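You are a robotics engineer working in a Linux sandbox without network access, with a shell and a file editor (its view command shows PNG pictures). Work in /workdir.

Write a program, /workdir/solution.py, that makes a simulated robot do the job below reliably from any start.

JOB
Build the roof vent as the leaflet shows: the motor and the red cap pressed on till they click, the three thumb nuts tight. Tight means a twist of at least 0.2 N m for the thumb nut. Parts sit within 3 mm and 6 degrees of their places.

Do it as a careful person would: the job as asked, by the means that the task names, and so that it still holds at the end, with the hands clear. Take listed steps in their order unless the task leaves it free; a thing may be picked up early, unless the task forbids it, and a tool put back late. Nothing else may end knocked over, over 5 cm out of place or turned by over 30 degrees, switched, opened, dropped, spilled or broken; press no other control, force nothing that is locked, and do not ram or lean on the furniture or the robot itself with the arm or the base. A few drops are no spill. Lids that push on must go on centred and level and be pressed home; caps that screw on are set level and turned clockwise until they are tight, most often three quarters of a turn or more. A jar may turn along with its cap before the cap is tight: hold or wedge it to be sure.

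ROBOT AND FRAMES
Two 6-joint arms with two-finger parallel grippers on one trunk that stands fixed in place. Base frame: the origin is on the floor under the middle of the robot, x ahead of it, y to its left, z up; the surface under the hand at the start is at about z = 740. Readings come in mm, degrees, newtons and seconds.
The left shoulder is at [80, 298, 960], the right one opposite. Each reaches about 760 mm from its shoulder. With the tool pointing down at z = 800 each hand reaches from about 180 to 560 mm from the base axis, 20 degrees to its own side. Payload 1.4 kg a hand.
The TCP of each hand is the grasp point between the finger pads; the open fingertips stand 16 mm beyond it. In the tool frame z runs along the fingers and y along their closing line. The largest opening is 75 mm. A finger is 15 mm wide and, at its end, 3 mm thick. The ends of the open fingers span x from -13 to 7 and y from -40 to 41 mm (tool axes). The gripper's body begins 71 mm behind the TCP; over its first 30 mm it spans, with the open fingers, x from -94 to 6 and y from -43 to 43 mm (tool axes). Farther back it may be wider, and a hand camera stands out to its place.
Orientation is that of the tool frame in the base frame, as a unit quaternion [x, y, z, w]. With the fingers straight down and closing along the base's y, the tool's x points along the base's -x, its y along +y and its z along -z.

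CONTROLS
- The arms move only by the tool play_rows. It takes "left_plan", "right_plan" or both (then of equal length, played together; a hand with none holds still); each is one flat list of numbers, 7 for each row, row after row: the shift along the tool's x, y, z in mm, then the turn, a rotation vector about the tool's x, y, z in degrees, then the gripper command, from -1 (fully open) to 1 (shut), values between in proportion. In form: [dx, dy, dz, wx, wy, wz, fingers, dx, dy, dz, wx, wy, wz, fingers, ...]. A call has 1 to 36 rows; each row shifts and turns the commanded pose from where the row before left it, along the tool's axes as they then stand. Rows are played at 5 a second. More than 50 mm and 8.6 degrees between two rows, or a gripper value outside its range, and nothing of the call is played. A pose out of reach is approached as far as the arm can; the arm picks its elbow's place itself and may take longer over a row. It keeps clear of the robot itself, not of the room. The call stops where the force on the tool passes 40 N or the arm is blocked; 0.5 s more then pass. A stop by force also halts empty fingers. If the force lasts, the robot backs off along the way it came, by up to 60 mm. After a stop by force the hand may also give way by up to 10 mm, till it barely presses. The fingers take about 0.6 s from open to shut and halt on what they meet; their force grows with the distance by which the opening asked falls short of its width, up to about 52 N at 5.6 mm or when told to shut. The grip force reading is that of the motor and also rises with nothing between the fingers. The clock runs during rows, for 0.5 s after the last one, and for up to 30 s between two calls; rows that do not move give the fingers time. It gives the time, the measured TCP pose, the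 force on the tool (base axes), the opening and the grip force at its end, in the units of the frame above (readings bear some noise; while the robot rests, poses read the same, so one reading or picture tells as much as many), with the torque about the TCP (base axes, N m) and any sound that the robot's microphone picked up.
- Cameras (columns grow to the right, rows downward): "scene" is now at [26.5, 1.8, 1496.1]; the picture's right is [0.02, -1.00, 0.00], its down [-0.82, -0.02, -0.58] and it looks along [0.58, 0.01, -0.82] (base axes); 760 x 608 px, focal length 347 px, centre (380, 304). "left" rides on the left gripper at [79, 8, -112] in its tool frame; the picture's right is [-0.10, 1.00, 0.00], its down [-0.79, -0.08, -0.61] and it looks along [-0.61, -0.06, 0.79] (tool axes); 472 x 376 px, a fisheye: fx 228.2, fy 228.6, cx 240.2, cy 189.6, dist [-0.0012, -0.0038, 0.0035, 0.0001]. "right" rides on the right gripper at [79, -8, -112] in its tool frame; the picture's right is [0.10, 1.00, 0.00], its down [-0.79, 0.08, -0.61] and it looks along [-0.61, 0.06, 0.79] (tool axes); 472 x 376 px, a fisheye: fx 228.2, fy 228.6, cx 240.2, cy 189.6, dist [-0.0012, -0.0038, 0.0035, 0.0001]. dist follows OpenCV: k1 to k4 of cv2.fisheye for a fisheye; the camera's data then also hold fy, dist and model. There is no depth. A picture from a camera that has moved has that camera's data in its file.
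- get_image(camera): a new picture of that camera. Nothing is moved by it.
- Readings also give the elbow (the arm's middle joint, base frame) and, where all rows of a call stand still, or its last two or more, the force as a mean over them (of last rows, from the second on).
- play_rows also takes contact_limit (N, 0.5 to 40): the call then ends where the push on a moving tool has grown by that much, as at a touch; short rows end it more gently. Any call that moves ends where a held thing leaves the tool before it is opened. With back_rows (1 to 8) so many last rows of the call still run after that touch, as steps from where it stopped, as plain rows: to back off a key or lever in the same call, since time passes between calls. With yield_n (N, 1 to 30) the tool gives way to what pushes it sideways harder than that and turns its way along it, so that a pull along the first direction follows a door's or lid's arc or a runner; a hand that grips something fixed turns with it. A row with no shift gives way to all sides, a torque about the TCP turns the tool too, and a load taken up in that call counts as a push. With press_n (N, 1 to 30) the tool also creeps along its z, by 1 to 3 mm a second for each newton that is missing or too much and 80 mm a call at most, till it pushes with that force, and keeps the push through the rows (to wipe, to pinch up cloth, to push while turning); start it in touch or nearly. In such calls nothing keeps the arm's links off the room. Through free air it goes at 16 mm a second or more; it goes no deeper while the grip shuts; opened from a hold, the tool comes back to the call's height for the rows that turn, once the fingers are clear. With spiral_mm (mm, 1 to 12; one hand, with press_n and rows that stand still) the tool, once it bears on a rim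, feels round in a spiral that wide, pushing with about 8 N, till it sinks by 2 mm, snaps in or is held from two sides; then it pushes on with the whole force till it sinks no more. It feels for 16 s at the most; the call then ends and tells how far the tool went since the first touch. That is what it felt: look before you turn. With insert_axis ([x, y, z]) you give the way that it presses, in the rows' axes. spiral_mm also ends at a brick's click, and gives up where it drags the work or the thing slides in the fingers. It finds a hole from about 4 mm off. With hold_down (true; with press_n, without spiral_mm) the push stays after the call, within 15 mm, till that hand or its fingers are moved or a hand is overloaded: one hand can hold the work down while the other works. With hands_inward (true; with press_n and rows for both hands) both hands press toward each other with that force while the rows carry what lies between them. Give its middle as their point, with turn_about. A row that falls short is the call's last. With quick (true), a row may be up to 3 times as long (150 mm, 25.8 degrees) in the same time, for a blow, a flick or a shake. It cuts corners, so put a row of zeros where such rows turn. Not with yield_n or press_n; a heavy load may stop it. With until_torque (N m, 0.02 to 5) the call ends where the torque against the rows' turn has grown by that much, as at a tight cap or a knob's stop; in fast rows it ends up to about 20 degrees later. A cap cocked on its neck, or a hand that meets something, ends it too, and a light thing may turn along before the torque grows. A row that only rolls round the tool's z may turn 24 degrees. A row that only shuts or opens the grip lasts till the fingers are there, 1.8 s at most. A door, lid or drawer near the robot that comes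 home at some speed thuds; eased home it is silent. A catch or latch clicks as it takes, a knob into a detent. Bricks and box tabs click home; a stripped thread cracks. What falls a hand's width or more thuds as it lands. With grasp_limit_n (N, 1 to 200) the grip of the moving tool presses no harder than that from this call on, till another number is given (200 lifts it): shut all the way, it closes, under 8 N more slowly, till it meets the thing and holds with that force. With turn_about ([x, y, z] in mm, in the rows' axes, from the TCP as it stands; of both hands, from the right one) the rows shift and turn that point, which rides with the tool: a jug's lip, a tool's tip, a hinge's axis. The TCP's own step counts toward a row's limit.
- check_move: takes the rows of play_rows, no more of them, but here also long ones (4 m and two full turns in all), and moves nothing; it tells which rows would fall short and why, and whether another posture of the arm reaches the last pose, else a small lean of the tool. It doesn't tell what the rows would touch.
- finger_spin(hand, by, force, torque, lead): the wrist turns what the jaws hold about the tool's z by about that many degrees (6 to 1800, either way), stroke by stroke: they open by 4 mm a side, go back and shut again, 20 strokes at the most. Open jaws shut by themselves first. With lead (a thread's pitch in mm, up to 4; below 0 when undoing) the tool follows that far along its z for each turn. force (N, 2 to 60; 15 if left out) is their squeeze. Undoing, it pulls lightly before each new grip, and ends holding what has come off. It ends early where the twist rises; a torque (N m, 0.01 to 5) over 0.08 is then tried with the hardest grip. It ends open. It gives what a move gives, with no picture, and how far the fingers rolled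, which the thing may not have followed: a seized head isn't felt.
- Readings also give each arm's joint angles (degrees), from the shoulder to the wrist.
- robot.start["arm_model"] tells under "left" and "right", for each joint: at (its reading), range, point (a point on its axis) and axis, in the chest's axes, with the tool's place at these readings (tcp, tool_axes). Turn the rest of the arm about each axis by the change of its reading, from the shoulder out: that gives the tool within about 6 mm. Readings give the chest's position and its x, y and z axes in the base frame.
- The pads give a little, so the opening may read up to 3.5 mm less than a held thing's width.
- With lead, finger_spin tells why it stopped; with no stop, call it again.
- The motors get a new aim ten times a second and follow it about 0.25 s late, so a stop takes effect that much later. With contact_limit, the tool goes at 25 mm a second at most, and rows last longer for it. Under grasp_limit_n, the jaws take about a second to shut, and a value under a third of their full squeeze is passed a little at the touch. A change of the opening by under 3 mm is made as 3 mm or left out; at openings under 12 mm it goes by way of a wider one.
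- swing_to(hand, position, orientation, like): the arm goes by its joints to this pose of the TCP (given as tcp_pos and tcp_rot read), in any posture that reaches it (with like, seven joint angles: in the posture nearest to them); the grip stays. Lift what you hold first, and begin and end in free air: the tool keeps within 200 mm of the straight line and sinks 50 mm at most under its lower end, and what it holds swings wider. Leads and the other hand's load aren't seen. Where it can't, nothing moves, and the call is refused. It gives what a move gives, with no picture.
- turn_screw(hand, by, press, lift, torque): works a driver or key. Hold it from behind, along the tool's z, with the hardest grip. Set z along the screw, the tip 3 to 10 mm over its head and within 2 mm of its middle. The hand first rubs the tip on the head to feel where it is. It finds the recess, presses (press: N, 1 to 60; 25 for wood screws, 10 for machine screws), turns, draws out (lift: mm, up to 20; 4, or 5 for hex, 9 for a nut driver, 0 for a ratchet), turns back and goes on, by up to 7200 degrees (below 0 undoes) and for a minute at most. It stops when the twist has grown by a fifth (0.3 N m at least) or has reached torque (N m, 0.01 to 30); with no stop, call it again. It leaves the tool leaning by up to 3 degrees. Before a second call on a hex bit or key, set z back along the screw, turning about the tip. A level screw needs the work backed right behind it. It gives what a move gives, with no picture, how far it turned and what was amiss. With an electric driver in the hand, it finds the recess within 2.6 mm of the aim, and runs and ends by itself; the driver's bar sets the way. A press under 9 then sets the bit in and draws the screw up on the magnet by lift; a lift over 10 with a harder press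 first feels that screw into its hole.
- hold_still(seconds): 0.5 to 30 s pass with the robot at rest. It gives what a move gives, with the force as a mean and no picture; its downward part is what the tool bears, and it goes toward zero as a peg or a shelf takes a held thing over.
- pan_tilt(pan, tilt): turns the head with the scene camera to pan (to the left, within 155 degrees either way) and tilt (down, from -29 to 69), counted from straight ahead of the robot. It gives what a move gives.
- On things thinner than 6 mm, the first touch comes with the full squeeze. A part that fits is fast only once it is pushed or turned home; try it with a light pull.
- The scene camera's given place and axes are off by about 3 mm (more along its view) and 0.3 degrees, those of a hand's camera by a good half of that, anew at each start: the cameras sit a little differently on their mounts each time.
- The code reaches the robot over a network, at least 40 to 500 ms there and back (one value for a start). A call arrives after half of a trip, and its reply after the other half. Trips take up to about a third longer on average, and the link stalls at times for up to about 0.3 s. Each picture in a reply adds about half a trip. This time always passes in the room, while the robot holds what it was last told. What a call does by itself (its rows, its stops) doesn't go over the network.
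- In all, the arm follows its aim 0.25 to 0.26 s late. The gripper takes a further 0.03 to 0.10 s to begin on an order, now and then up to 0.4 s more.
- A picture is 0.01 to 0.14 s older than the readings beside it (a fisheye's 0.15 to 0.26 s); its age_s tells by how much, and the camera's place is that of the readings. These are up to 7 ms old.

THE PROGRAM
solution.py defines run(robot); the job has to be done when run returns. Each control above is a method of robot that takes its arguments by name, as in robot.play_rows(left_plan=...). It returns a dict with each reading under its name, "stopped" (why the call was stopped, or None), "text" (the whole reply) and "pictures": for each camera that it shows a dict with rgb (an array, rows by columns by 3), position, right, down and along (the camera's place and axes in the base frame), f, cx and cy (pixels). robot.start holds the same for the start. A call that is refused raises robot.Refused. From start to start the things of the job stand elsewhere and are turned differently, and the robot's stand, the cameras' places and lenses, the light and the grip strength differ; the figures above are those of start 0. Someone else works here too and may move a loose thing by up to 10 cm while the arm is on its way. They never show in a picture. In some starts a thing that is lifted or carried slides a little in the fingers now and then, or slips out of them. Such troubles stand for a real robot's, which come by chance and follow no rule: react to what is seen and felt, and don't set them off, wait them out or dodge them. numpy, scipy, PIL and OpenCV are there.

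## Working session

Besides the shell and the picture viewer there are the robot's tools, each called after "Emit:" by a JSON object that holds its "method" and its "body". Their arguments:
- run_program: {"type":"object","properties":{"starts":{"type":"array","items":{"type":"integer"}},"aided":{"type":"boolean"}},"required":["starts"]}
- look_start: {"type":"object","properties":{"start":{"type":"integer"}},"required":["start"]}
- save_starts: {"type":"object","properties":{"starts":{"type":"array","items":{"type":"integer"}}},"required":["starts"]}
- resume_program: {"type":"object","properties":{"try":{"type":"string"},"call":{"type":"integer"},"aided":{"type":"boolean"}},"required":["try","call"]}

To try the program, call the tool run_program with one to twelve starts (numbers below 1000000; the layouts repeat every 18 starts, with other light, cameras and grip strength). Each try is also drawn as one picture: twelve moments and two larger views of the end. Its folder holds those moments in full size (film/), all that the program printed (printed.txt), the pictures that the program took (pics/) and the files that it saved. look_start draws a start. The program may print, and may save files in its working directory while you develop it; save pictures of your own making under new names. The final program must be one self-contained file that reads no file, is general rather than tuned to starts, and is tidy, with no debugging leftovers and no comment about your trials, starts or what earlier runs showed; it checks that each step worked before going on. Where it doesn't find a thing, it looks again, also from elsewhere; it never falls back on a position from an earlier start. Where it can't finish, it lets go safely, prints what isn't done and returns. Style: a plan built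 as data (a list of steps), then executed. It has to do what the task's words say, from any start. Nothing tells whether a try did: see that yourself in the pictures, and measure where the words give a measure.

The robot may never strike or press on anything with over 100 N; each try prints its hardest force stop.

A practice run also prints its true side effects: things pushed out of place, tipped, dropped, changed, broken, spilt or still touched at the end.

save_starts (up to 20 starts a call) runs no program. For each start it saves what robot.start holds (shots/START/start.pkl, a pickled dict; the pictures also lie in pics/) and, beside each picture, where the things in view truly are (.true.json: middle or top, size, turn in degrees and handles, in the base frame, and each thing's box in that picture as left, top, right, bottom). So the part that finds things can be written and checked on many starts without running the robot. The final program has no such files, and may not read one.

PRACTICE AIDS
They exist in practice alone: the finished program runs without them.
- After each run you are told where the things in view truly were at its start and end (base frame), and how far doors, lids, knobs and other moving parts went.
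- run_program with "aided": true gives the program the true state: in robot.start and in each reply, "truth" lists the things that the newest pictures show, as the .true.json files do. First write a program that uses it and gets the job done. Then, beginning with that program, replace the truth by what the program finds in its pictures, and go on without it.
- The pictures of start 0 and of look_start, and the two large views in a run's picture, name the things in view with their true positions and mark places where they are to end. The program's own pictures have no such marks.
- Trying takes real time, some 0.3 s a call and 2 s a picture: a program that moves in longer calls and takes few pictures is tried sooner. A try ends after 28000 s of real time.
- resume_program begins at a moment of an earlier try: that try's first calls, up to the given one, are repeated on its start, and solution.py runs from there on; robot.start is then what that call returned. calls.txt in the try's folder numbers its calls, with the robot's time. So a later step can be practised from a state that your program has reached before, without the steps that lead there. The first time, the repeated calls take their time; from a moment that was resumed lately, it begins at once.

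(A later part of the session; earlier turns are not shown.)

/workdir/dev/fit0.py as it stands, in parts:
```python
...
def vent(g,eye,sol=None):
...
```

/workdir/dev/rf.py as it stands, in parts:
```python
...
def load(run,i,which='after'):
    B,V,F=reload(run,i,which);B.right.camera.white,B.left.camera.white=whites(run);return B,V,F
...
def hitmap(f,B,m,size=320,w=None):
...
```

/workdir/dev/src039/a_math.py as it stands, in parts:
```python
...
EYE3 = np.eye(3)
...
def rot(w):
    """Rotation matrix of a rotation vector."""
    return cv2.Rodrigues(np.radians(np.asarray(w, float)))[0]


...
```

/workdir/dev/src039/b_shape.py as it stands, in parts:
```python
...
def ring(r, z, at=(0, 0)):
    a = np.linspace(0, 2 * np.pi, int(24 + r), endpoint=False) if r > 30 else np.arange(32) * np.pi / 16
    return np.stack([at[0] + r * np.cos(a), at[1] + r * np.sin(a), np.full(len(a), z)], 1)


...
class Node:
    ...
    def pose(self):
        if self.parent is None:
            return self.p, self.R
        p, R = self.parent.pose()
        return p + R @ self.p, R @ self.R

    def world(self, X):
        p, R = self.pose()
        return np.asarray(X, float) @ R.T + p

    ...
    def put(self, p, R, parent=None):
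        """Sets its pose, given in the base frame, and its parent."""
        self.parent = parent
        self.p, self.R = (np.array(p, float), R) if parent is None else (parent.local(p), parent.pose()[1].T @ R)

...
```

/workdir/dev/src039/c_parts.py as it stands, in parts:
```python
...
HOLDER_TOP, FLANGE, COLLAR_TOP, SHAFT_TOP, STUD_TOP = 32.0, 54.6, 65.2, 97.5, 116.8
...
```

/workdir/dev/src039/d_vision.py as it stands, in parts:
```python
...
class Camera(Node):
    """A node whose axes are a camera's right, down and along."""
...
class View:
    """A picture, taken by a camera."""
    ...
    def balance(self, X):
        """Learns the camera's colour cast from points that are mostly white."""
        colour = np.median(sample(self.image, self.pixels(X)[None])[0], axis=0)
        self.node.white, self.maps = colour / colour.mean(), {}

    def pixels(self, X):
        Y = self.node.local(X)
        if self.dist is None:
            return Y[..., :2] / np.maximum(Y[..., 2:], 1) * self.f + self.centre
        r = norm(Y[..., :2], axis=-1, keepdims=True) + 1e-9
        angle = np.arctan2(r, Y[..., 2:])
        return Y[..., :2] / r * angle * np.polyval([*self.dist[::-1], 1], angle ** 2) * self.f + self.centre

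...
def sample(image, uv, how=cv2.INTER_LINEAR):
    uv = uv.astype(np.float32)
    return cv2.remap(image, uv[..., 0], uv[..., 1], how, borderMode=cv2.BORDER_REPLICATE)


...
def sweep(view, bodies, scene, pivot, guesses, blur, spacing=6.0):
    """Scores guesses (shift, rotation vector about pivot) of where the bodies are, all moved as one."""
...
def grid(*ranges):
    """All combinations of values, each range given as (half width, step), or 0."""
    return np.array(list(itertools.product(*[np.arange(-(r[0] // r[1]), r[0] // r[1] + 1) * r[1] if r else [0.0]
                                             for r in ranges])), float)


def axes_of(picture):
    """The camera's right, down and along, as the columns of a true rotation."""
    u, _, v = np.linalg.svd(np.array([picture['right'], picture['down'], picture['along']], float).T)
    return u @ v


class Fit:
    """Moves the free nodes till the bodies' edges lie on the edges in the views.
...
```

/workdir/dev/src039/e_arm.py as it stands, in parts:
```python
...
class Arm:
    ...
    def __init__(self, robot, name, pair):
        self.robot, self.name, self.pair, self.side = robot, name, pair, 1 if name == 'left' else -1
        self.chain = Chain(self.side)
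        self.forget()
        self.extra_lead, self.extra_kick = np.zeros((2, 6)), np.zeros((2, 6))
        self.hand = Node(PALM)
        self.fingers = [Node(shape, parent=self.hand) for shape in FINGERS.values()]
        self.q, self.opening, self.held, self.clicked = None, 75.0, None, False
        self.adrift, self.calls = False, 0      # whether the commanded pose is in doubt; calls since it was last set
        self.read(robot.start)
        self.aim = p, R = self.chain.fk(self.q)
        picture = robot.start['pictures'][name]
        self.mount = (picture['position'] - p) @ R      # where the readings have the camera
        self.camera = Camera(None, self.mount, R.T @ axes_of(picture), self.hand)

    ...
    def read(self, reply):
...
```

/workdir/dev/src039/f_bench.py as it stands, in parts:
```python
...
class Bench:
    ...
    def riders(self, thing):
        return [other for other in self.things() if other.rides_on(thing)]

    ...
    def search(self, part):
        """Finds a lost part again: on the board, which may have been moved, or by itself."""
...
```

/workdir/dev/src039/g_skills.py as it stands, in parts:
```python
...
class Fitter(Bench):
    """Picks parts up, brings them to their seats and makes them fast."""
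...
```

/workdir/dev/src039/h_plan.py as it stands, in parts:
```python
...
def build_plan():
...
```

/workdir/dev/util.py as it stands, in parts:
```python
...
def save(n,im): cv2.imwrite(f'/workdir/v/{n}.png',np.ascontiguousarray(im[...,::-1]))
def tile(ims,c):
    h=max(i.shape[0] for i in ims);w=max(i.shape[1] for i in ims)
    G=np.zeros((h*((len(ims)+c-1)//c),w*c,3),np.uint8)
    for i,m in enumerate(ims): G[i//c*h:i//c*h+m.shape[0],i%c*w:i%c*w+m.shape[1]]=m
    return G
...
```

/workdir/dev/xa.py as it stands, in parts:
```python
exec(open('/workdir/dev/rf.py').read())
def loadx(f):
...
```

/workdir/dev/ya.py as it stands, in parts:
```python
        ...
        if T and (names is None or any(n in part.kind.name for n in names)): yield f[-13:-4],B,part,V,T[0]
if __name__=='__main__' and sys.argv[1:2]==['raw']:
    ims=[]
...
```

Emit:
{"method": "run_program", "body": {"starts": [240,241,242,243,244,245,246,247,248,249,250,251]}}

```text
start 240: the program ran to its end; ended at 1829 s after 843 calls; force stops 0; side effects: none; picture: runs/039_start240/film.png
truly, at the start (base frame, mm): fan wheel middle [659.0, 207.0, 752.0], turned -86.0 degrees; fly screen middle [685.0, 367.0, 764.0], turned -58.0 degrees; vent dome middle [514.0, -282.0, 768.0], turned -113.0 degrees; spacer sleeve middle [538.0, 280.0, 777.0], turned -92.0 degrees; spacer sleeve middle [536.0, 230.0, 777.0], turned -92.0 degrees; spacer sleeve middle [534.0, 180.0, 777.0], turned -92.0 degrees; fan motor middle [536.0, 332.0, 786.0], turned -92.0 degrees; shaft cap middle [480.0, 334.0, 761.0], turned -92.0 degrees; thumb nut middle [482.0, 282.0, 759.0], turned -92.0 degrees; thumb nut middle [480.0, 232.0, 759.0], turned -92.0 degrees; thumb nut middle [478.0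, 182.0, 759.0], turned -92.0 degrees; parts board middle [509.0, 256.0, 752.0], turned -92.0 degrees
truly, at the end (base frame, mm): fly screen middle [579.0, 2.0, 820.0], turned -96.0 degrees; vent dome middle [579.0, 0.0, 854.0], turned -90.0 degrees; spacer sleeve middle [540.0, -66.0, 821.0], turned -86.0 degrees; thumb nut middle [541.0, -66.0, 857.0], turned -159.0 degrees; thumb nut middle [540.0, 67.0, 857.0], turned -136.0 degrees; thumb nut middle [656.0, 0.0, 857.0], turned -134.0 degrees; parts board middle [505.0, 253.0, 752.0], turned -93.0 degrees
wheel: the fan wheel is hard to reach from this side; trying again
nut 0: held against 0.26 0.22 0.20 0.40 N m
nut 1: held against 0.27 0.22 0.48 0.49 N m
nut 2: held against 0.22 0.23 0.26 0.27 N m
The roof vent is built.

start 241: the program ran to its end; ended at 1789 s after 699 calls; force stops 0; side effects: none; picture: runs/039_start241/film.png
truly, at the start (base frame, mm): fan wheel middle [621.0, 217.0, 752.0], turned -107.0 degrees; fly screen middle [705.0, 368.0, 764.0], turned -102.0 degrees; vent dome middle [506.0, -245.0, 768.0], turned -79.0 degrees; spacer sleeve middle [444.0, 258.0, 777.0], turned -116.0 degrees; spacer sleeve middle [422.0, 213.0, 777.0], turned -116.0 degrees; spacer sleeve middle [401.0, 168.0, 777.0], turned -116.0 degrees; fan motor middle [463.0, 306.0, 786.0], turned -116.0 degrees; shaft cap middle [412.0, 331.0, 761.0], turned -116.0 degrees; thumb nut middle [394.0, 282.0, 759.0], turned -116.0 degrees; thumb nut middle [372.0, 237.0, 759.0], turned -116.0 degrees; thumb nut middle [350.0, 192.0, 759.0], turned -116.0 degrees; parts board middle [408.0, 247.0, 752.0], turned -116.0 degrees
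truly, at the end (base frame, mm): fly screen middle [580.0, 1.0, 820.0], turned -149.0 degrees; vent dome middle [579.0, 0.0, 854.0], turned -90.0 degrees; spacer sleeve middle [540.0, -66.0, 821.0], turned -148.0 degrees; thumb nut middle [541.0, -66.0, 857.0], turned 177.0 degrees; thumb nut middle [540.0, 67.0, 857.0], turned -172.0 degrees; thumb nut middle [656.0, 0.0, 857.0], turned -131.0 degrees; parts board middle [407.0, 248.0, 752.0], turned -116.0 degrees
nut 0: held against 0.19 0.22 0.22 0.40 N m
nut 1: held against 0.22 0.22 0.40 0.40 N m
nut 2: held against 0.22 0.55 0.70 0.40 N m
The roof vent is built.

start 242: the program ran to its end; ended at 1619 s after 655 calls; force stops 0; side effects: none; picture: runs/039_start242/film.png
truly, at the start (base frame, mm): fan wheel middle [668.0, 184.0, 752.0], turned -87.0 degrees; fly screen middle [702.0, 356.0, 764.0], turned -77.0 degrees; vent dome middle [533.0, -286.0, 768.0], turned -109.0 degrees; spacer sleeve middle [536.0, 294.0, 777.0], turned -99.0 degrees; spacer sleeve middle [529.0, 244.0, 777.0], turned -99.0 degrees; spacer sleeve middle [521.0, 195.0, 777.0], turned -99.0 degrees; fan motor middle [540.0, 346.0, 786.0], turned -99.0 degrees; shaft cap middle [485.0, 354.0, 761.0], turned -99.0 degrees; thumb nut middle [481.0, 302.0, 759.0], turned -99.0 degrees; thumb nut middle [473.0, 253.0, 759.0], turned -99.0 degrees; thumb nut middle [466.0, 204.0, 759.0], turned -99.0 degrees; parts board middle [505.0, 273.0, 752.0], turned -99.0 degrees
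truly, at the end (base frame, mm): fly screen middle [580.0, 1.0, 820.0], turned -110.0 degrees; vent dome middle [580.0, 0.0, 854.0], turned -90.0 degrees; spacer sleeve middle [540.0, -66.0, 821.0], turned -136.0 degrees; thumb nut middle [540.0, -67.0, 857.0], turned -174.0 degrees; thumb nut middle [540.0, 67.0, 857.0], turned -148.0 degrees; thumb nut middle [656.0, 0.0, 857.0], turned -146.0 degrees; parts board middle [502.0, 273.0, 752.0], turned -99.0 degrees
nut 0: held against 0.34 0.54 0.40 0.40 N m
nut 1: held against 0.22 0.22 0.40 0.40 N m
nut 2: held against 0.23 0.22 0.51 0.40 N m
The roof vent is built.

start 243: the program ran to its end; ended at 1783 s after 711 calls; force stops 0; side effects: none; picture: runs/039_start243/film.png
truly, at the start (base frame, mm): fan wheel middle [615.0, 181.0, 752.0], turned -80.0 degrees; fly screen middle [641.0, 380.0, 764.0], turned -76.0 degrees; vent dome middle [454.0, -272.0, 768.0], turned -104.0 degrees; spacer sleeve middle [456.0, 311.0, 777.0], turned -80.0 degrees; spacer sleeve middle [465.0, 262.0, 777.0], turned -80.0 degrees; spacer sleeve middle [474.0, 212.0, 777.0], turned -80.0 degrees; fan motor middle [443.0, 361.0, 786.0], turned -80.0 degrees; shaft cap middle [388.0, 352.0, 761.0], turned -80.0 degrees; thumb nut middle [401.0, 301.0, 759.0], turned -80.0 degrees; thumb nut middle [410.0, 252.0, 759.0], turned -80.0 degrees; thumb nut middle [419.0, 203.0, 759.0], turned -80.0 degrees; parts board middle [433.0, 281.0, 752.0], turned -80.0 degrees
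truly, at the end (base frame, mm): fly screen middle [581.0, 1.0, 820.0], turned -113.0 degrees; vent dome middle [579.0, 0.0, 854.0], turned -90.0 degrees; spacer sleeve middle [540.0, -66.0, 821.0], turned -116.0 degrees; thumb nut middle [540.0, -67.0, 857.0], turned -143.0 degrees; thumb nut middle [540.0, 67.0, 857.0], turned -125.0 degrees; thumb nut middle [656.0, 0.0, 857.0], turned -125.0 degrees; parts board middle [432.0, 282.0, 752.0], turned -80.0 degrees
nut 0: held against 0.25 0.22 0.40 0.74 N m
nut 1: held against 0.18 0.22 0.40 0.40 N m
nut 2: held against 0.22 0.22 0.40 0.40 N m
The roof vent is built.

start 244: the program ran to its end; ended at 1938 s after 712 calls; force stops 0; side effects: none; picture: runs/039_start244/film.png
truly, at the start (base frame, mm): fan wheel middle [728.0, 182.0, 752.0], turned -97.0 degrees; fly screen middle [751.0, 363.0, 764.0], turned -102.0 degrees; vent dome middle [588.0, -280.0, 768.0], turned -109.0 degrees; spacer sleeve middle [486.0, 291.0, 777.0], turned -111.0 degrees; spacer sleeve middle [468.0, 245.0, 777.0], turned -111.0 degrees; spacer sleeve middle [450.0, 198.0, 777.0], turned -111.0 degrees; fan motor middle [501.0, 341.0, 786.0], turned -111.0 degrees; shaft cap middle [449.0, 361.0, 761.0], turned -111.0 degrees; thumb nut middle [434.0, 311.0, 759.0], turned -111.0 degrees; thumb nut middle [416.0, 265.0, 759.0], turned -111.0 degrees; thumb nut middle [398.0, 218.0, 759.0], turned -111.0 degrees; parts board middle [451.0, 278.0, 752.0], turned -111.0 degrees
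truly, at the end (base frame, mm): fly screen middle [580.0, 2.0, 820.0], turned -159.0 degrees; vent dome middle [580.0, -1.0, 854.0], turned -90.0 degrees; spacer sleeve middle [540.0, -66.0, 821.0], turned -173.0 degrees; thumb nut middle [540.0, -67.0, 857.0], turned -170.0 degrees; thumb nut middle [540.0, 67.0, 857.0], turned -161.0 degrees; thumb nut middle [656.0, 0.0, 857.0], turned -151.0 degrees; parts board middle [449.0, 278.0, 752.0], turned -111.0 degrees
nut 0: held against 0.23 0.54 0.40 0.40 N m
nut 1: held against 0.22 0.22 0.40 0.23 N m
nut 2: held against 0.39 0.22 0.53 0.40 N m
The roof vent is built.

start 245: the program ran to its end; ended at 1685 s after 704 calls; force stops 0; side effects: none; picture: runs/039_start245/film.png
truly, at the start (base frame, mm): fan wheel middle [641.0, 197.0, 752.0], turned -88.0 degrees; fly screen middle [728.0, 356.0, 764.0], turned -77.0 degrees; vent dome middle [555.0, -261.0, 768.0], turned -63.0 degrees; spacer sleeve middle [460.0, 270.0, 777.0], turned -111.0 degrees; spacer sleeve middle [442.0, 223.0, 777.0], turned -111.0 degrees; spacer sleeve middle [424.0, 177.0, 777.0], turned -111.0 degrees; fan motor middle [475.0, 320.0, 786.0], turned -111.0 degrees; shaft cap middle [423.0, 340.0, 761.0], turned -111.0 degrees; thumb nut middle [408.0, 290.0, 759.0], turned -111.0 degrees; thumb nut middle [390.0, 244.0, 759.0], turned -111.0 degrees; thumb nut middle [371.0, 197.0, 759.0], turned -111.0 degrees; parts board middle [425.0, 257.0, 752.0], turned -111.0 degrees
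truly, at the end (base frame, mm): fly screen middle [580.0, 0.0, 820.0], turned -121.0 degrees; vent dome middle [579.0, 1.0, 854.0], turned -90.0 degrees; spacer sleeve middle [541.0, -67.0, 821.0], turned -161.0 degrees; thumb nut middle [541.0, -66.0, 857.0], turned -169.0 degrees; thumb nut middle [540.0, 67.0, 857.0], turned -152.0 degrees; thumb nut middle [656.0, 0.0, 857.0], turned -120.0 degrees; parts board middle [423.0, 257.0, 752.0], turned -111.0 degrees
nut 0: held against 0.20 0.22 0.35 0.44 N m
nut 1: held against 0.22 0.22 0.40 0.22 N m
nut 2: held against 0.22 0.22 0.40 0.18 N m
The roof vent is built.

start 246: the program ran to its end; ended at 1276 s after 370 calls; force stops 0; side effects: none; picture: runs/039_start246/film.png
truly, at the start (base frame, mm): fan wheel middle [552.0, 223.0, 752.0], turned -102.0 degrees; fly screen middle [785.0, 353.0, 764.0], turned -78.0 degrees; vent dome middle [549.0, -275.0, 768.0], turned -60.0 degrees; spacer sleeve middle [425.0, 289.0, 777.0], turned -79.0 degrees; spacer sleeve middle [435.0, 240.0, 777.0], turned -79.0 degrees; spacer sleeve middle [445.0, 190.0, 777.0], turned -79.0 degrees; fan motor middle [411.0, 339.0, 786.0], turned -79.0 degrees; shaft cap middle [356.0, 328.0, 761.0], turned -79.0 degrees; thumb nut middle [370.0, 278.0, 759.0], turned -79.0 degrees; thumb nut middle [380.0, 229.0, 759.0], turned -79.0 degrees; thumb nut middle [390.0, 180.0, 759.0], turned -79.0 degrees; parts board middle [402.0, 259.0, 752.0], turned -79.0 degrees
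truly, at the end (base frame, mm): fan wheel middle [580.0, 0.0, 814.0], turned -143.0 degrees; fly screen middle [580.0, -1.0, 820.0], turned -110.0 degrees; vent dome middle [549.0, -275.0, 768.0], turned -60.0 degrees; spacer sleeve middle [425.0, 289.0, 777.0], turned -79.0 degrees; spacer sleeve middle [541.0, 66.0, 821.0], turned -143.0 degrees; spacer sleeve middle [656.0, 0.0, 821.0], turned -100.0 degrees; shaft cap middle [579.0, 0.0, 835.0], turned -80.0 degrees; thumb nut middle [370.0, 278.0, 759.0], turned -79.0 degrees; thumb nut middle [380.0, 229.0, 759.0], turned -79.0 degrees; thumb nut middle [389.0, 180.0, 759.0], turned -79.0 degrees; parts board middle [402.0, 259.0, 752.0], turned -79.0 degrees
sleeve 1: the sleeve does not show at its seat; trying again
sleeve 1: the sleeve is nowhere to be seen; trying again
sleeve 1: the sleeve is nowhere to be seen; trying again
sleeve 1: the sleeve is nowhere to be seen; trying again
sleeve 1: the sleeve is nowhere to be seen; trying again
sleeve 1: the sleeve is nowhere to be seen; trying again
sleeve 1: the sleeve is nowhere to be seen; trying again
Stopped: the sleeve is nowhere to be seen. Not done: sleeve 1, sleeve 2, dome, nut 0, nut 1, nut 2.

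start 247: the program ran to its end; ended at 1557 s after 628 calls; force stops 0; side effects: none; picture: runs/039_start247/film.png
truly, at the start (base frame, mm): fan wheel middle [620.0, 295.0, 752.0], turned -83.0 degrees; fly screen middle [707.0, 477.0, 764.0], turned -94.0 degrees; vent dome middle [538.0, -199.0, 768.0], turned -68.0 degrees; spacer sleeve middle [436.0, 270.0, 777.0], turned -125.0 degrees; spacer sleeve middle [407.0, 229.0, 777.0], turned -125.0 degrees; spacer sleeve middle [378.0, 188.0, 777.0], turned -125.0 degrees; fan motor middle [462.0, 315.0, 786.0], turned -125.0 degrees; shaft cap middle [416.0, 347.0, 761.0], turned -125.0 degrees; thumb nut middle [390.0, 302.0, 759.0], turned -125.0 degrees; thumb nut middle [361.0, 261.0, 759.0], turned -125.0 degrees; thumb nut middle [332.0, 220.0, 759.0], turned -125.0 degrees; parts board middle [398.0, 265.0, 752.0], turned -125.0 degrees
truly, at the end (base frame, mm): fly screen middle [580.0, 101.0, 820.0], turned -152.0 degrees; vent dome middle [579.0, 99.0, 854.0], turned -90.0 degrees; spacer sleeve middle [540.0, 34.0, 821.0], turned -158.0 degrees; thumb nut middle [540.0, 33.0, 857.0], turned -163.0 degrees; thumb nut middle [540.0, 167.0, 857.0], turned -111.0 degrees; thumb nut middle [656.0, 100.0, 857.0], turned 153.0 degrees; parts board middle [398.0, 265.0, 752.0], turned -125.0 degrees
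dome: the dome is not where it was; trying again
nut 0: held against 0.22 0.22 0.23 0.23 N m
nut 1: held against 0.22 0.22 0.24 0.24 N m
nut 2: held against 0.19 0.18 0.26 0.23 N m
The roof vent is built.

start 248: the program ran to its end; ended at 1780 s after 728 calls; force stops 0; side effects: none; picture: runs/039_start248/film.png
truly, at the start (base frame, mm): fan wheel middle [650.0, 228.0, 752.0], turned -102.0 degrees; fly screen middle [686.0, 380.0, 764.0], turned -96.0 degrees; vent dome middle [566.0, -233.0, 768.0], turned -54.0 degrees; spacer sleeve middle [535.0, 301.0, 777.0], turned -98.0 degrees; spacer sleeve middle [529.0, 252.0, 777.0], turned -98.0 degrees; spacer sleeve middle [522.0, 202.0, 777.0], turned -98.0 degrees; fan motor middle [538.0, 353.0, 786.0], turned -98.0 degrees; shaft cap middle [482.0, 361.0, 761.0], turned -98.0 degrees; thumb nut middle [480.0, 309.0, 759.0], turned -98.0 degrees; thumb nut middle [473.0, 259.0, 759.0], turned -98.0 degrees; thumb nut middle [466.0, 210.0, 759.0], turned -98.0 degrees
truly, at the end (base frame, mm): fly screen middle [580.0, 2.0, 820.0], turned -157.0 degrees; vent dome middle [580.0, 0.0, 854.0], turned -90.0 degrees; spacer sleeve middle [541.0, -67.0, 821.0], turned -124.0 degrees; thumb nut middle [540.0, -67.0, 857.0], turned -171.0 degrees; thumb nut middle [540.0, 67.0, 857.0], turned -148.0 degrees; thumb nut middle [656.0, 0.0, 857.0], turned -139.0 degrees; parts board middle [502.0, 280.0, 752.0], turned -98.0 degrees
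nut 0: held against 0.24 0.22 0.50 0.40 N m
nut 1: held against 0.38 0.37 0.52 0.40 N m
nut 2: held against 0.28 0.22 0.32 0.40 N m
The roof vent is built.

start 249: the program ran to its end; ended at 1880 s after 702 calls; force stops 0; side effects: none; picture: runs/039_start249/film.png
truly, at the start (base frame, mm): fan wheel middle [640.0, 209.0, 752.0], turned -101.0 degrees; fly screen middle [662.0, 379.0, 764.0], turned -82.0 degrees; vent dome middle [507.0, -246.0, 768.0], turned -105.0 degrees; spacer sleeve middle [480.0, 305.0, 777.0], turned -75.0 degrees; spacer sleeve middle [493.0, 256.0, 777.0], turned -75.0 degrees; spacer sleeve middle [507.0, 208.0, 777.0], turned -75.0 degrees; fan motor middle [463.0, 354.0, 786.0], turned -75.0 degrees; shaft cap middle [409.0, 339.0, 761.0], turned -75.0 degrees; thumb nut middle [426.0, 290.0, 759.0], turned -75.0 degrees; thumb nut middle [439.0, 242.0, 759.0], turned -75.0 degrees; thumb nut middle [453.0, 193.0, 759.0], turned -75.0 degrees; parts board middle [460.0, 273.0, 752.0], turned -75.0 degrees
truly, at the end (base frame, mm): fly screen middle [581.0, 0.0, 820.0], turned -130.0 degrees; vent dome middle [580.0, 0.0, 854.0], turned -90.0 degrees; spacer sleeve middle [541.0, -67.0, 821.0], turned -106.0 degrees; thumb nut middle [540.0, -67.0, 857.0], turned -138.0 degrees; thumb nut middle [540.0, 67.0, 857.0], turned -118.0 degrees; thumb nut middle [656.0, 0.0, 857.0], turned -116.0 degrees; parts board middle [458.0, 274.0, 752.0], turned -75.0 degrees
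nut 0: held against 0.22 0.47 0.40 0.55 N m
nut 1: held against 0.22 0.22 0.40 0.37 N m
nut 2: held against 0.24 0.22 0.22 0.29 N m
The roof vent is built.

start 250: the program ran to its end; ended at 1652 s after 685 calls; force stops 0; side effects: none; picture: runs/039_start250/film.png
truly, at the start (base frame, mm): fan wheel middle [678.0, 179.0, 752.0], turned -101.0 degrees; fly screen middle [740.0, 376.0, 764.0], turned -98.0 degrees; vent dome middle [516.0, -309.0, 768.0], turned -84.0 degrees; spacer sleeve middle [493.0, 217.0, 777.0], turned -121.0 degrees; spacer sleeve middle [467.0, 174.0, 777.0], turned -121.0 degrees; spacer sleeve middle [441.0, 131.0, 777.0], turned -121.0 degrees; fan motor middle [516.0, 264.0, 786.0], turned -121.0 degrees; shaft cap middle [468.0, 293.0, 761.0], turned -121.0 degrees; thumb nut middle [445.0, 246.0, 759.0], turned -121.0 degrees; thumb nut middle [419.0, 203.0, 759.0], turned -121.0 degrees; thumb nut middle [393.0, 160.0, 759.0], turned -121.0 degrees; parts board middle [456.0, 210.0, 752.0], turned -121.0 degrees
truly, at the end (base frame, mm): fly screen middle [579.0, 2.0, 820.0], turned -160.0 degrees; vent dome middle [578.0, 0.0, 854.0], turned -90.0 degrees; spacer sleeve middle [541.0, -67.0, 821.0], turned -148.0 degrees; thumb nut middle [540.0, -67.0, 857.0], turned 180.0 degrees; thumb nut middle [540.0, 67.0, 857.0], turned -165.0 degrees; thumb nut middle [656.0, 0.0, 857.0], turned -158.0 degrees; parts board middle [454.0, 210.0, 752.0], turned -121.0 degrees
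wheel: the fan wheel is not where it was; trying again
nut 0: held against 0.19 0.22 0.65 0.40 N m
nut 1: held against 0.22 0.22 0.57 0.40 N m
nut 2: held against 0.22 0.22 0.40 0.63 N m
The roof vent is built.

start 251: the program ran to its end; ended at 1655 s after 682 calls; force stops 0; side effects: none; picture: runs/039_start251/film.png
truly, at the start (base frame, mm): fan wheel middle [673.0, 218.0, 752.0], turned -120.0 degrees; fly screen middle [705.0, 378.0, 764.0], turned -103.0 degrees; vent dome middle [526.0, -303.0, 768.0], turned -88.0 degrees; spacer sleeve middle [493.0, 305.0, 777.0], turned -76.0 degrees; spacer sleeve middle [505.0, 256.0, 777.0], turned -76.0 degrees; spacer sleeve middle [517.0, 208.0, 777.0], turned -76.0 degrees; fan motor middle [477.0, 354.0, 786.0], turned -76.0 degrees; shaft cap middle [423.0, 341.0, 761.0], turned -76.0 degrees; thumb nut middle [439.0, 291.0, 759.0], turned -76.0 degrees; thumb nut middle [451.0, 243.0, 759.0], turned -76.0 degrees; thumb nut middle [463.0, 194.0, 759.0], turned -76.0 degrees; parts board middle [472.0, 274.0, 752.0], turned -76.0 degrees
truly, at the end (base frame, mm): fly screen middle [580.0, 1.0, 820.0], turned -141.0 degrees; vent dome middle [580.0, 0.0, 854.0], turned -90.0 degrees; spacer sleeve middle [540.0, -67.0, 821.0], turned -109.0 degrees; thumb nut middle [540.0, -67.0, 857.0], turned -132.0 degrees; thumb nut middle [540.0, 67.0, 857.0], turned -116.0 degrees; thumb nut middle [656.0, 0.0, 857.0], turned -103.0 degrees; parts board middle [470.0, 274.0, 752.0], turned -76.0 degrees
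sleeve 1: the sleeve does not show at its seat; trying again
nut 0: held against 0.22 0.22 0.26 0.22 N m
nut 1: held against 0.19 0.22 0.53 0.31 N m
nut 2: held against 0.22 0.22 0.25 0.26 N m
The roof vent is built.
```

```bash
cd /workdir; ls runs/039_start246; ls runs/039_start246/pics | wc -l; ls runs/039_start246/pics | grep png | tr '\n' ' ' | cut -c1-2500; echo; grep -n "" runs/039_start246/calls.txt | sed -n '255,300p' | cut -c1-130
```

```text
calls.txt
film
film.png
pics
printed.txt
solution.py
284
000_left.png 000_right.png 000_scene.png 005_scene.png 008_right.png 010_right.png 013_right.png 017_left.png 020_left.png 023_left.png 026_left.png 029_left.png 031_left.png 042_left.png 043_right.png 050_left.png 051_right.png 054_left.png 055_right.png 059_left.png 060_right.png 068_left.png 069_right.png 072_left.png 074_left.png 078_left.png 086_left.png 087_right.png 090_left.png 091_right.png 095_left.png 096_right.png 102_left.png 103_right.png 107_left.png 110_left.png 112_left.png 120_left.png 121_right.png 126_left.png 127_right.png 130_left.png 132_right.png 138_left.png 139_right.png 142_left.png 144_left.png 147_left.png 154_left.png 155_right.png 159_left.png 160_right.png 162_left.png 163_right.png 167_left.png 168_right.png 174_left.png 175_right.png 178_left.png 180_left.png 182_left.png 189_left.png 190_right.png 194_left.png 195_right.png 199_left.png 200_right.png 205_left.png 206_right.png 209_left.png 211_left.png 213_left.png 220_left.png 221_right.png 225_left.png 226_right.png 229_left.png 230_right.png 236_left.png 237_right.png 241_left.png 242_right.png 247_scene.png 249_scene.png 251_left.png 256_right.png 260_left.png 262_right.png 266_scene.png 268_scene.png 270_left.png 274_right.png 277_scene.png 279_scene.png 281_left.png 286_right.png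 290_left.png 291_right.png 296_scene.png 298_scene.png 300_left.png 303_right.png 307_scene.png 309_scene.png 311_left.png 314_right.png 320_left.png 321_right.png 325_scene.png 327_scene.png 329_left.png 332_right.png 336_scene.png 338_scene.png 340_left.png 343_right.png 349_left.png 350_right.png 354_scene.png 356_scene.png 358_left.png 362_right.png 367_left.png 368_right.png 372_scene.png 374_scene.png 376_left.png 380_right.png 383_scene.png 385_scene.png 387_left.png 390_right.png 394_left.png 395_right.png 400_scene.png 402_scene.png 404_left.png 407_right.png 410_scene.png 412_scene.png 414_left.png 417_right.png 

255:255 705.7 s play_rows
256:256 706.0 s get_image
257:257 719.6 s play_rows
258:258 723.6 s play_rows
259:259 723.9 s get_image
260:260 735.4 s play_rows
261:261 736.8 s pan_tilt
262:262 737.1 s get_image
263:263 750.1 s pan_tilt
264:264 750.4 s get_image
265:265 766.2 s play_rows
266:266 766.6 s get_image
267:267 780.5 s play_rows
268:268 784.6 s play_rows
269:269 784.9 s get_image
270:270 793.9 s swing_to
271:271 798.1 s play_rows
272:272 803.1 s play_rows
273:273 808.3 s play_rows
274:274 808.6 s get_image
275:275 809.0 s get_image
276:276 815.4 s play_rows
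277:277 820.4 s play_rows
278:278 821.9 s pan_tilt
279:279 822.1 s get_image
280:280 834.7 s pan_tilt
281:281 835.0 s get_image
282:282 850.3 s play_rows
283:283 850.5 s get_image
284:284 864.1 s play_rows
285:285 868.2 s play_rows
286:286 868.4 s get_image
287:287 880.1 s play_rows
288:288 881.6 s pan_tilt
289:289 881.9 s get_image
290:290 894.2 s pan_tilt
291:291 894.4 s get_image
292:292 909.9 s play_rows
293:293 910.1 s get_image
294:294 923.1 s play_rows
295:295 927.2 s play_rows
296:296 927.6 s get_image
297:297 939.3 s play_rows
298:298 940.3 s swing_to
299:299 945.3 s play_rows
300:300 950.3 s play_rows
```

View /workdir/runs/039_start246/film.png

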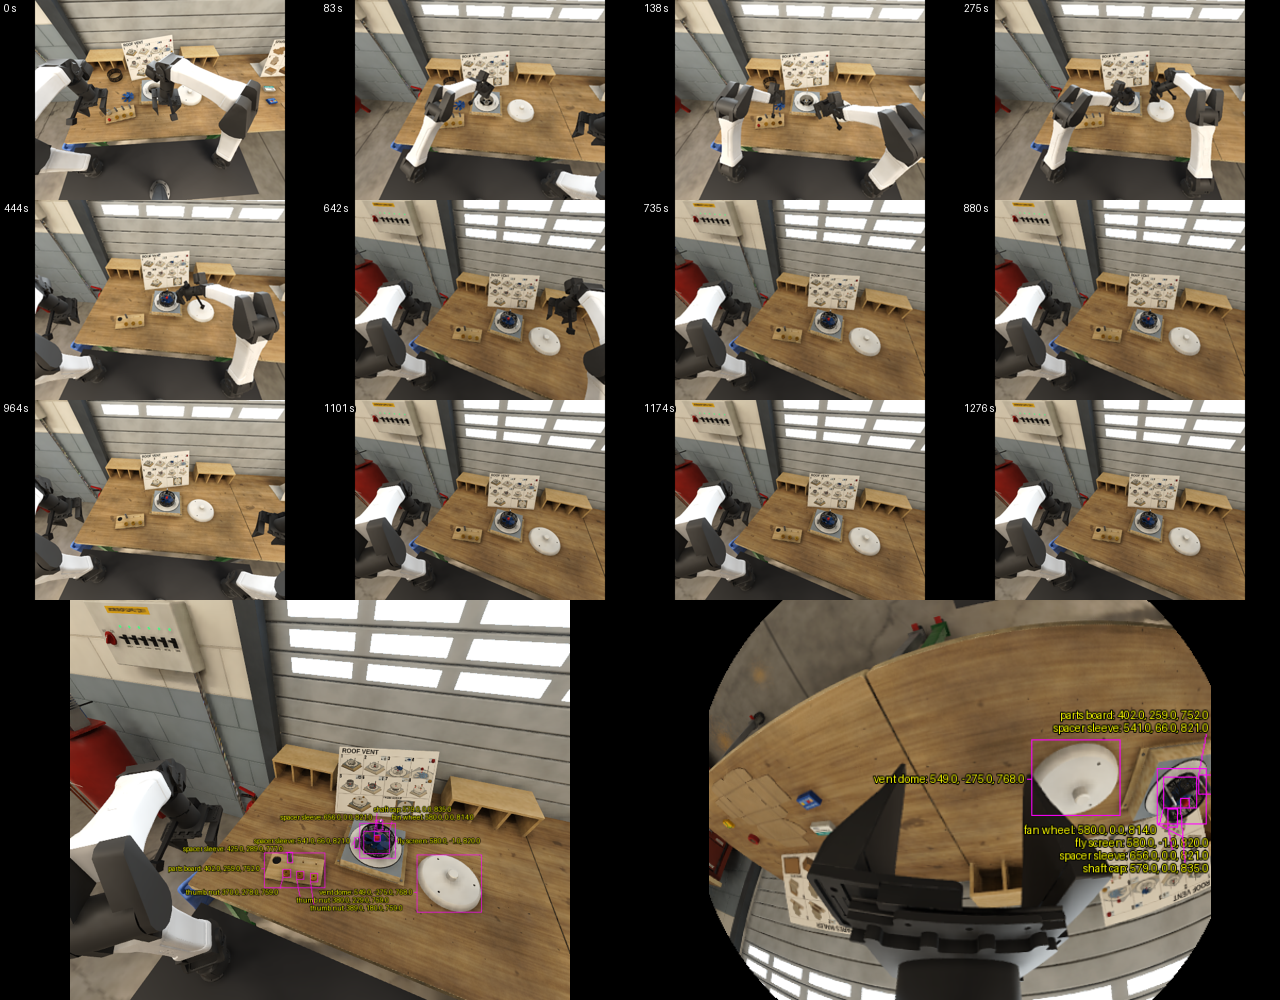

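```bash
cd /workdir; python - <<'E'
import cv2,numpy as np
fs=['241_left','242_right','290_left','291_right']
ims=[cv2.resize(cv2.imread(f'runs/039_start246/pics/{f}.png')[::-1,::-1],None,fx=1.5,fy=1.5,interpolation=cv2.INTER_CUBIC) for f in fs]
cv2.imwrite('v/a.png',np.vstack([np.hstack(ims[:2]),np.hstack(ims[2:])]))
E
cat dev/lib.py; cat dev/draw.py; cat dev/probe3.py
```

```text
import sys,glob,time;sys.path.insert(0,'/workdir/dev')
from util import *
for f in sorted(glob.glob('/workdir/src/*.py')): exec(compile(open(f).read(),f,'exec'))
np.set_printoptions(precision=2,suppress=True,linewidth=170)
exec(open('/workdir/dev/draw.py').read())
def overlay(view,bodies,scene,k=2):
    im=cv2.resize(np.clip(view.image,0,255).astype(np.uint8),None,fx=k,fy=k,interpolation=cv2.INTER_CUBIC)
    for b in bodies:
        sm=view.samples(b,scene,4)
        for u in view.pixels(b.world(b.shape.points(sm)[0])): cv2.circle(im,tuple(np.round(((u+.5)*k-.5)*16).astype(int)),12,(0,255,0),-1,cv2.LINE_AA,4)
    return np.ascontiguousarray(im[::-1,::-1]) if view.dist is not None else im
def run(robot):
    B,_=restore(Fitter,robot,'031_start149','nut0');st=build_plan()[8];_S['step']=st
    def pull(A,tag,*forces):
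        for f in forces:
            z=A.hand.p.copy();q=A.q
            strain=A.strain(q,f*UP)+A.lead(q,-np.eye(6)[1])
            A.play([q+k*strain for k in (.3,.6,1,1,1)],touch=True)
            d=A.hand.p-z;fo=F(A);robot.get_image(camera=A.name)
            dbg('PULL',tag,f,'rise',d.round(1),'F',fo,'strain',strain.round(1),tru(B,st))
            if d[2]>5: return True
    A=B.fetch(st);B.present(A,st)
    B.align(A,B.place(st,st.mouth+3)-3*A.drift()+4.5*flat(facing(A.hand.R)));A.dip(B.height(st)-st.mouth+3);A.push(3);B.sight(A,touching=True)
    pull(A,'off',3,6)
    B.enter(A,st)
    if pull(A,'unturned',3,6): B.enter(A,st)
    B.thread(A,st);pull(A,'turned',3,6,9)
    B.sight(A,touching=True)
run=guarded(run)
```

View /workdir/v/a.png

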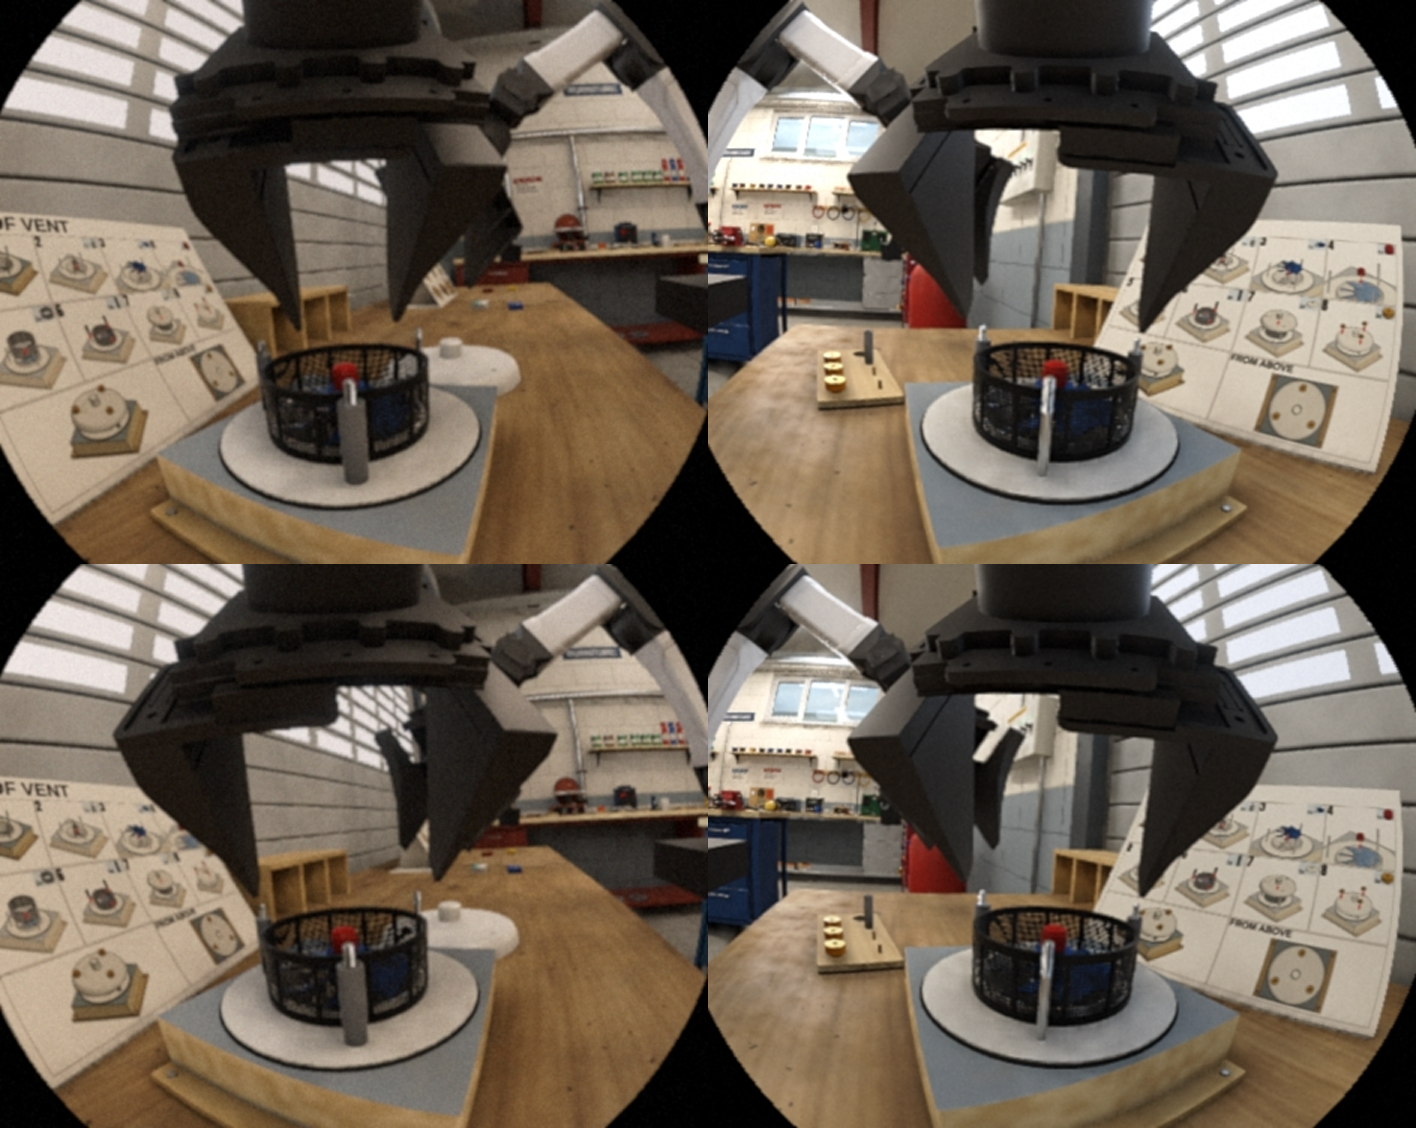

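```bash
cd /workdir; export OMP_NUM_THREADS=1 OPENBLAS_NUM_THREADS=1; cat dev/util.py | head -30; cat > dev/za.py <<'E'
exec(open('/workdir/dev/rf.py').read())
import json
def pic(run,name,B,white=None):
    d=json.load(open(f'/workdir/runs/{run}/pics/{name}.json'));d['rgb']=cv2.imread(f'/workdir/runs/{run}/pics/{name}.png')[...,::-1]
    cam=Camera(None,d['position'],axes_of(d));v=View(d,cam)
    if white is not None: cam.white=white
    for blur,reach,step in ((3.5,8,1),(2,1.5,.5)):
        eye,axes=cam.pose();g=grid(0,0,0,(reach,step),(reach,step),(min(reach,6),2*step));g[:,3:]=g[:,3:]@axes.T
        cam.R=rot(-g[sweep(v,B.riders(B.vent),B.riders(B.vent),eye,g,blur,9).argmax(),3:])@cam.R
    f=Fit([v],B.riders(B.vent),B.riders(B.vent),{cam:(15,15,15,3,3,3)},(14,10,8,6,4,3,2,1.5,1.5));print(name,'vent',round(f.share[B.vent],2))
    return v
if __name__=='__main__':
  for run,names in (('039_start246',['241_left','242_right']),):
    B=Fitter(Stub);B.vent.put([579.5,0,740],EYE3);W={}
    for n in ('008_right','017_left'):
        v=pic(run,n,B);v.balance(B.vent.world(ring(88,FLANGE)));W[n[4:]]=v.node.white
    print(W)
    for st in build_plan()[:6]: m=B.parts[st.part];m.parent=B.vent;m.p=np.array([*st.axis[:2],st.seat+.5])
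    V=[pic(run,n,B,W[n[4:]]) for n in names];m=B.parts['sleeve 1']
    f=Fit(V,[m],B.riders(B.vent),{m:(1,1,1.5,1.5,1.5,2)},(6,4,2.5,1.5,1.5));print(f.share[m],f.count[m],m.p)
    ims=hitmap(f,B,m,420)
    for v in V:
        X=m.world([[0,0,z] for z in (8,16,24,32,40,46)]);c=sample(cv2.GaussianBlur(v.image,(0,0),.6),v.pixels(X)[None])[0]/v.node.white+8
        print(np.c_[np.log(c[:,0]/c[:,1]),np.log(c[:,1]/c[:,2]),np.log(c.mean(1))])
    save('a',tile(ims,2))
E
python dev/za.py; cat runs/039_start251/calls.txt | wc -l
```

```text
import pickle,cv2,numpy as np,glob,sys
def load(run): return pickle.load(open(f'/workdir/runs/{run}/log.pkl','rb'))
def pics(log,cam=None):
    out=[];last=log[0][2]
    for n,k,r in log[1:]:
        if r is None: continue
        if 'left_tcp_pos' in r: last=r
        if n=='get_image' and (cam is None or k['camera']==cam):
            p=dict(r['pictures'][k['camera']]);p['cam']=k['camera'];p['read']=last;p['truth']=r.get('truth');out.append(p)
    return out
def save(n,im): cv2.imwrite(f'/workdir/v/{n}.png',np.ascontiguousarray(im[...,::-1]))
def tile(ims,c):
    h=max(i.shape[0] for i in ims);w=max(i.shape[1] for i in ims)
    G=np.zeros((h*((len(ims)+c-1)//c),w*c,3),np.uint8)
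    for i,m in enumerate(ims): G[i//c*h:i//c*h+m.shape[0],i%c*w:i%c*w+m.shape[1]]=m
    return G
def up(im,f): return cv2.resize(np.ascontiguousarray(im),None,fx=f,fy=f,interpolation=cv2.INTER_CUBIC)
def plot(series,title='',w=280,h=230,lines=False):
    im=np.full((h,w,3),255,np.uint8);cols=[(220,0,0),(0,0,220),(0,150,0),(230,140,0),(150,0,150),(0,150,150),(0,0,0)]
    S=[(np.asarray(x,float),np.asarray(y,float)) for x,y in series if len(x)]
    x0,x1=min(x.min() for x,y in S),max(x.max() for x,y in S)+1e-9;y0,y1=min(y.min() for x,y in S),max(y.max() for x,y in S)+1e-9
    f=lambda x,y:(int(8+(x-x0)/(x1-x0)*(w-16)),int(h-18-(y-y0)/(y1-y0)*(h-36)))
    cv2.line(im,f(x0,0),f(x1,0),(190,190,190));cv2.line(im,f(0,y0),f(0,y1),(190,190,190))
    for (x,y),c in zip(S,cols*3):
        P=[f(a,b) for a,b in zip(x,y)]
        for p in P: cv2.circle(im,p,2,c,-1)
        if lines: cv2.polylines(im,[np.array(P)],False,c)
    cv2.putText(im,f'{title} y[{y0:.2f},{y1:.2f}]',(4,12),0,.42,(0,0,0));cv2.putText(im,f'x[{x0:.2f},{x1:.2f}]',(4,h-4),0,.42,(0,0,0));cv2.rectangle(im,(0,0),(w-1,h-1),(0,0,0))
    return im
008_right vent 0.95
017_left vent 0.96
{'right': array([1.01, 1.  , 0.99], dtype=float32), 'left': array([1.07, 1.  , 0.92], dtype=float32)}
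241_left vent 0.84
242_right vent 0.92
0.5294117647058824 51 [-38.27  66.57  56.11]
[[ 0.03  0.01  4.35]
 [ 0.03  0.01  4.44]
 [ 0.04  0.02  4.48]
 [ 0.02  0.05  4.49]
 [ 0.03  0.04  4.5 ]
 [ 0.02 -0.    4.66]]
[[ 0.07  0.1   3.41]
 [ 0.12  0.08  3.52]
 [ 0.01  0.03  3.62]
 [ 0.   -0.03  3.54]
 [ 0.03  0.01  3.86]
 [-0.01  0.    4.16]]
682
```

View /workdir/v/a.png

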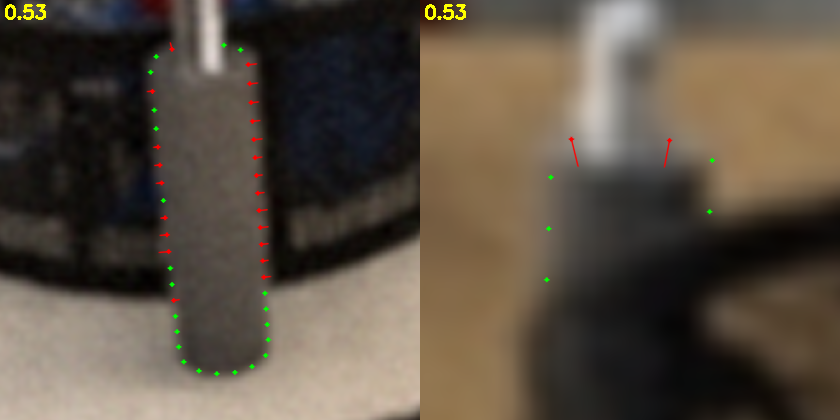

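```bash
cd /workdir; export OMP_NUM_THREADS=1 OPENBLAS_NUM_THREADS=1; python - <<'E'
import re,glob,collections,numpy as np
D=collections.defaultdict(list)
for d in sorted(glob.glob('runs/03[1568]_*')):
    L=open(d+'/debug.txt').read().split('\n')
    for j,l in enumerate(L):
        m=re.search(r'INSPECT ([a-z]+ ?\d?) (True|False)',l)
        if m:
            s=re.search(r'\] ([\d.]+)/(\d+) vent',L[j-1]);
            if s: D[m[1].strip()].append((float(s[1]),int(s[2]),m[2],d[5:8]+d[-4:]))
for k,v in D.items():
    v.sort();print(k,len(v),'median',v[len(v)//2][0],[(a,b,c[0],d) for a,b,c,d in v[:5]])
E
ls runs/036_start201 | head -5; ls runs/036_start201 | wc -l
```

```text
motor 43 median 0.67 [(0.53, 118, 'T', '038t222'), (0.54, 125, 'T', '036t201'), (0.55, 122, 'T', '031t160'), (0.56, 124, 'T', '036t198'), (0.57, 120, 'T', '036t208')]
wheel 37 median 0.56 [(0.51, 357, 'T', '035t190'), (0.51, 396, 'T', '036t208'), (0.53, 372, 'T', '031t149'), (0.54, 360, 'T', '036t204'), (0.54, 362, 'T', '031t168')]
cap 35 median 0.94 [(0.88, 41, 'T', '036t208'), (0.9, 39, 'T', '031t152'), (0.9, 39, 'T', '031t168'), (0.9, 40, 'T', '035t189'), (0.9, 49, 'T', '035t192')]
screen 36 median 0.82 [(0.62, 317, 'T', '035t189'), (0.67, 318, 'T', '035t197'), (0.72, 320, 'T', '035t191'), (0.72, 323, 'T', '031t157'), (0.73, 312, 'T', '035t195')]
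sleeve 0 37 median 0.89 [(0.74, 35, 'T', '031t147'), (0.74, 35, 'T', '035t194'), (0.76, 37, 'T', '031t146'), (0.76, 38, 'T', '031t152'), (0.78, 37, 'T', '035t189')]
sleeve 1 38 median 0.74 [(0.31, 59, 'F', '031t148'), (0.46, 59, 'T', '031t147'), (0.6, 75, 'F', '036t202'), (0.6, 78, 'T', '036t198'), (0.61, 72, 'T', '036t208')]
sleeve 2 36 median 0.89 [(0.76, 79, 'T', '031t160'), (0.76, 80, 'T', '031t157'), (0.83, 77, 'T', '036t198'), (0.84, 76, 'T', '038t227'), (0.84, 81, 'T', '036t201')]
dome 36 median 0.85 [(0.78, 262, 'T', '035t192'), (0.79, 273, 'T', '036t208'), (0.8, 262, 'T', '036t202'), (0.8, 263, 'T', '035t189'), (0.81, 258, 'T', '035t191')]
nut 0 42 median 0.58 [(0.0, 30, 'F', '031t146'), (0.0, 33, 'F', '031t146'), (0.0, 34, 'F', '031t146'), (0.0, 34, 'F', '031t146'), (0.0, 36, 'F', '031t146')]
nut 1 40 median 0.6 [(0.0, 52, 'F', '031t168'), (0.0, 53, 'F', '031t168'), (0.0, 55, 'F', '031t168'), (0.0, 56, 'F', '031t168'), (0.0, 56, 'F', '031t168')]
nut 2 33 median 0.64 [(0.45, 60, 'T', '031t148'), (0.54, 61, 'T', '036t198'), (0.55, 58, 'T', '031t157'), (0.56, 55, 'T', '035t190'), (0.56, 62, 'T', '036t199')]
calls.pkl
calls.txt
debug.txt
film
film.png
447
```

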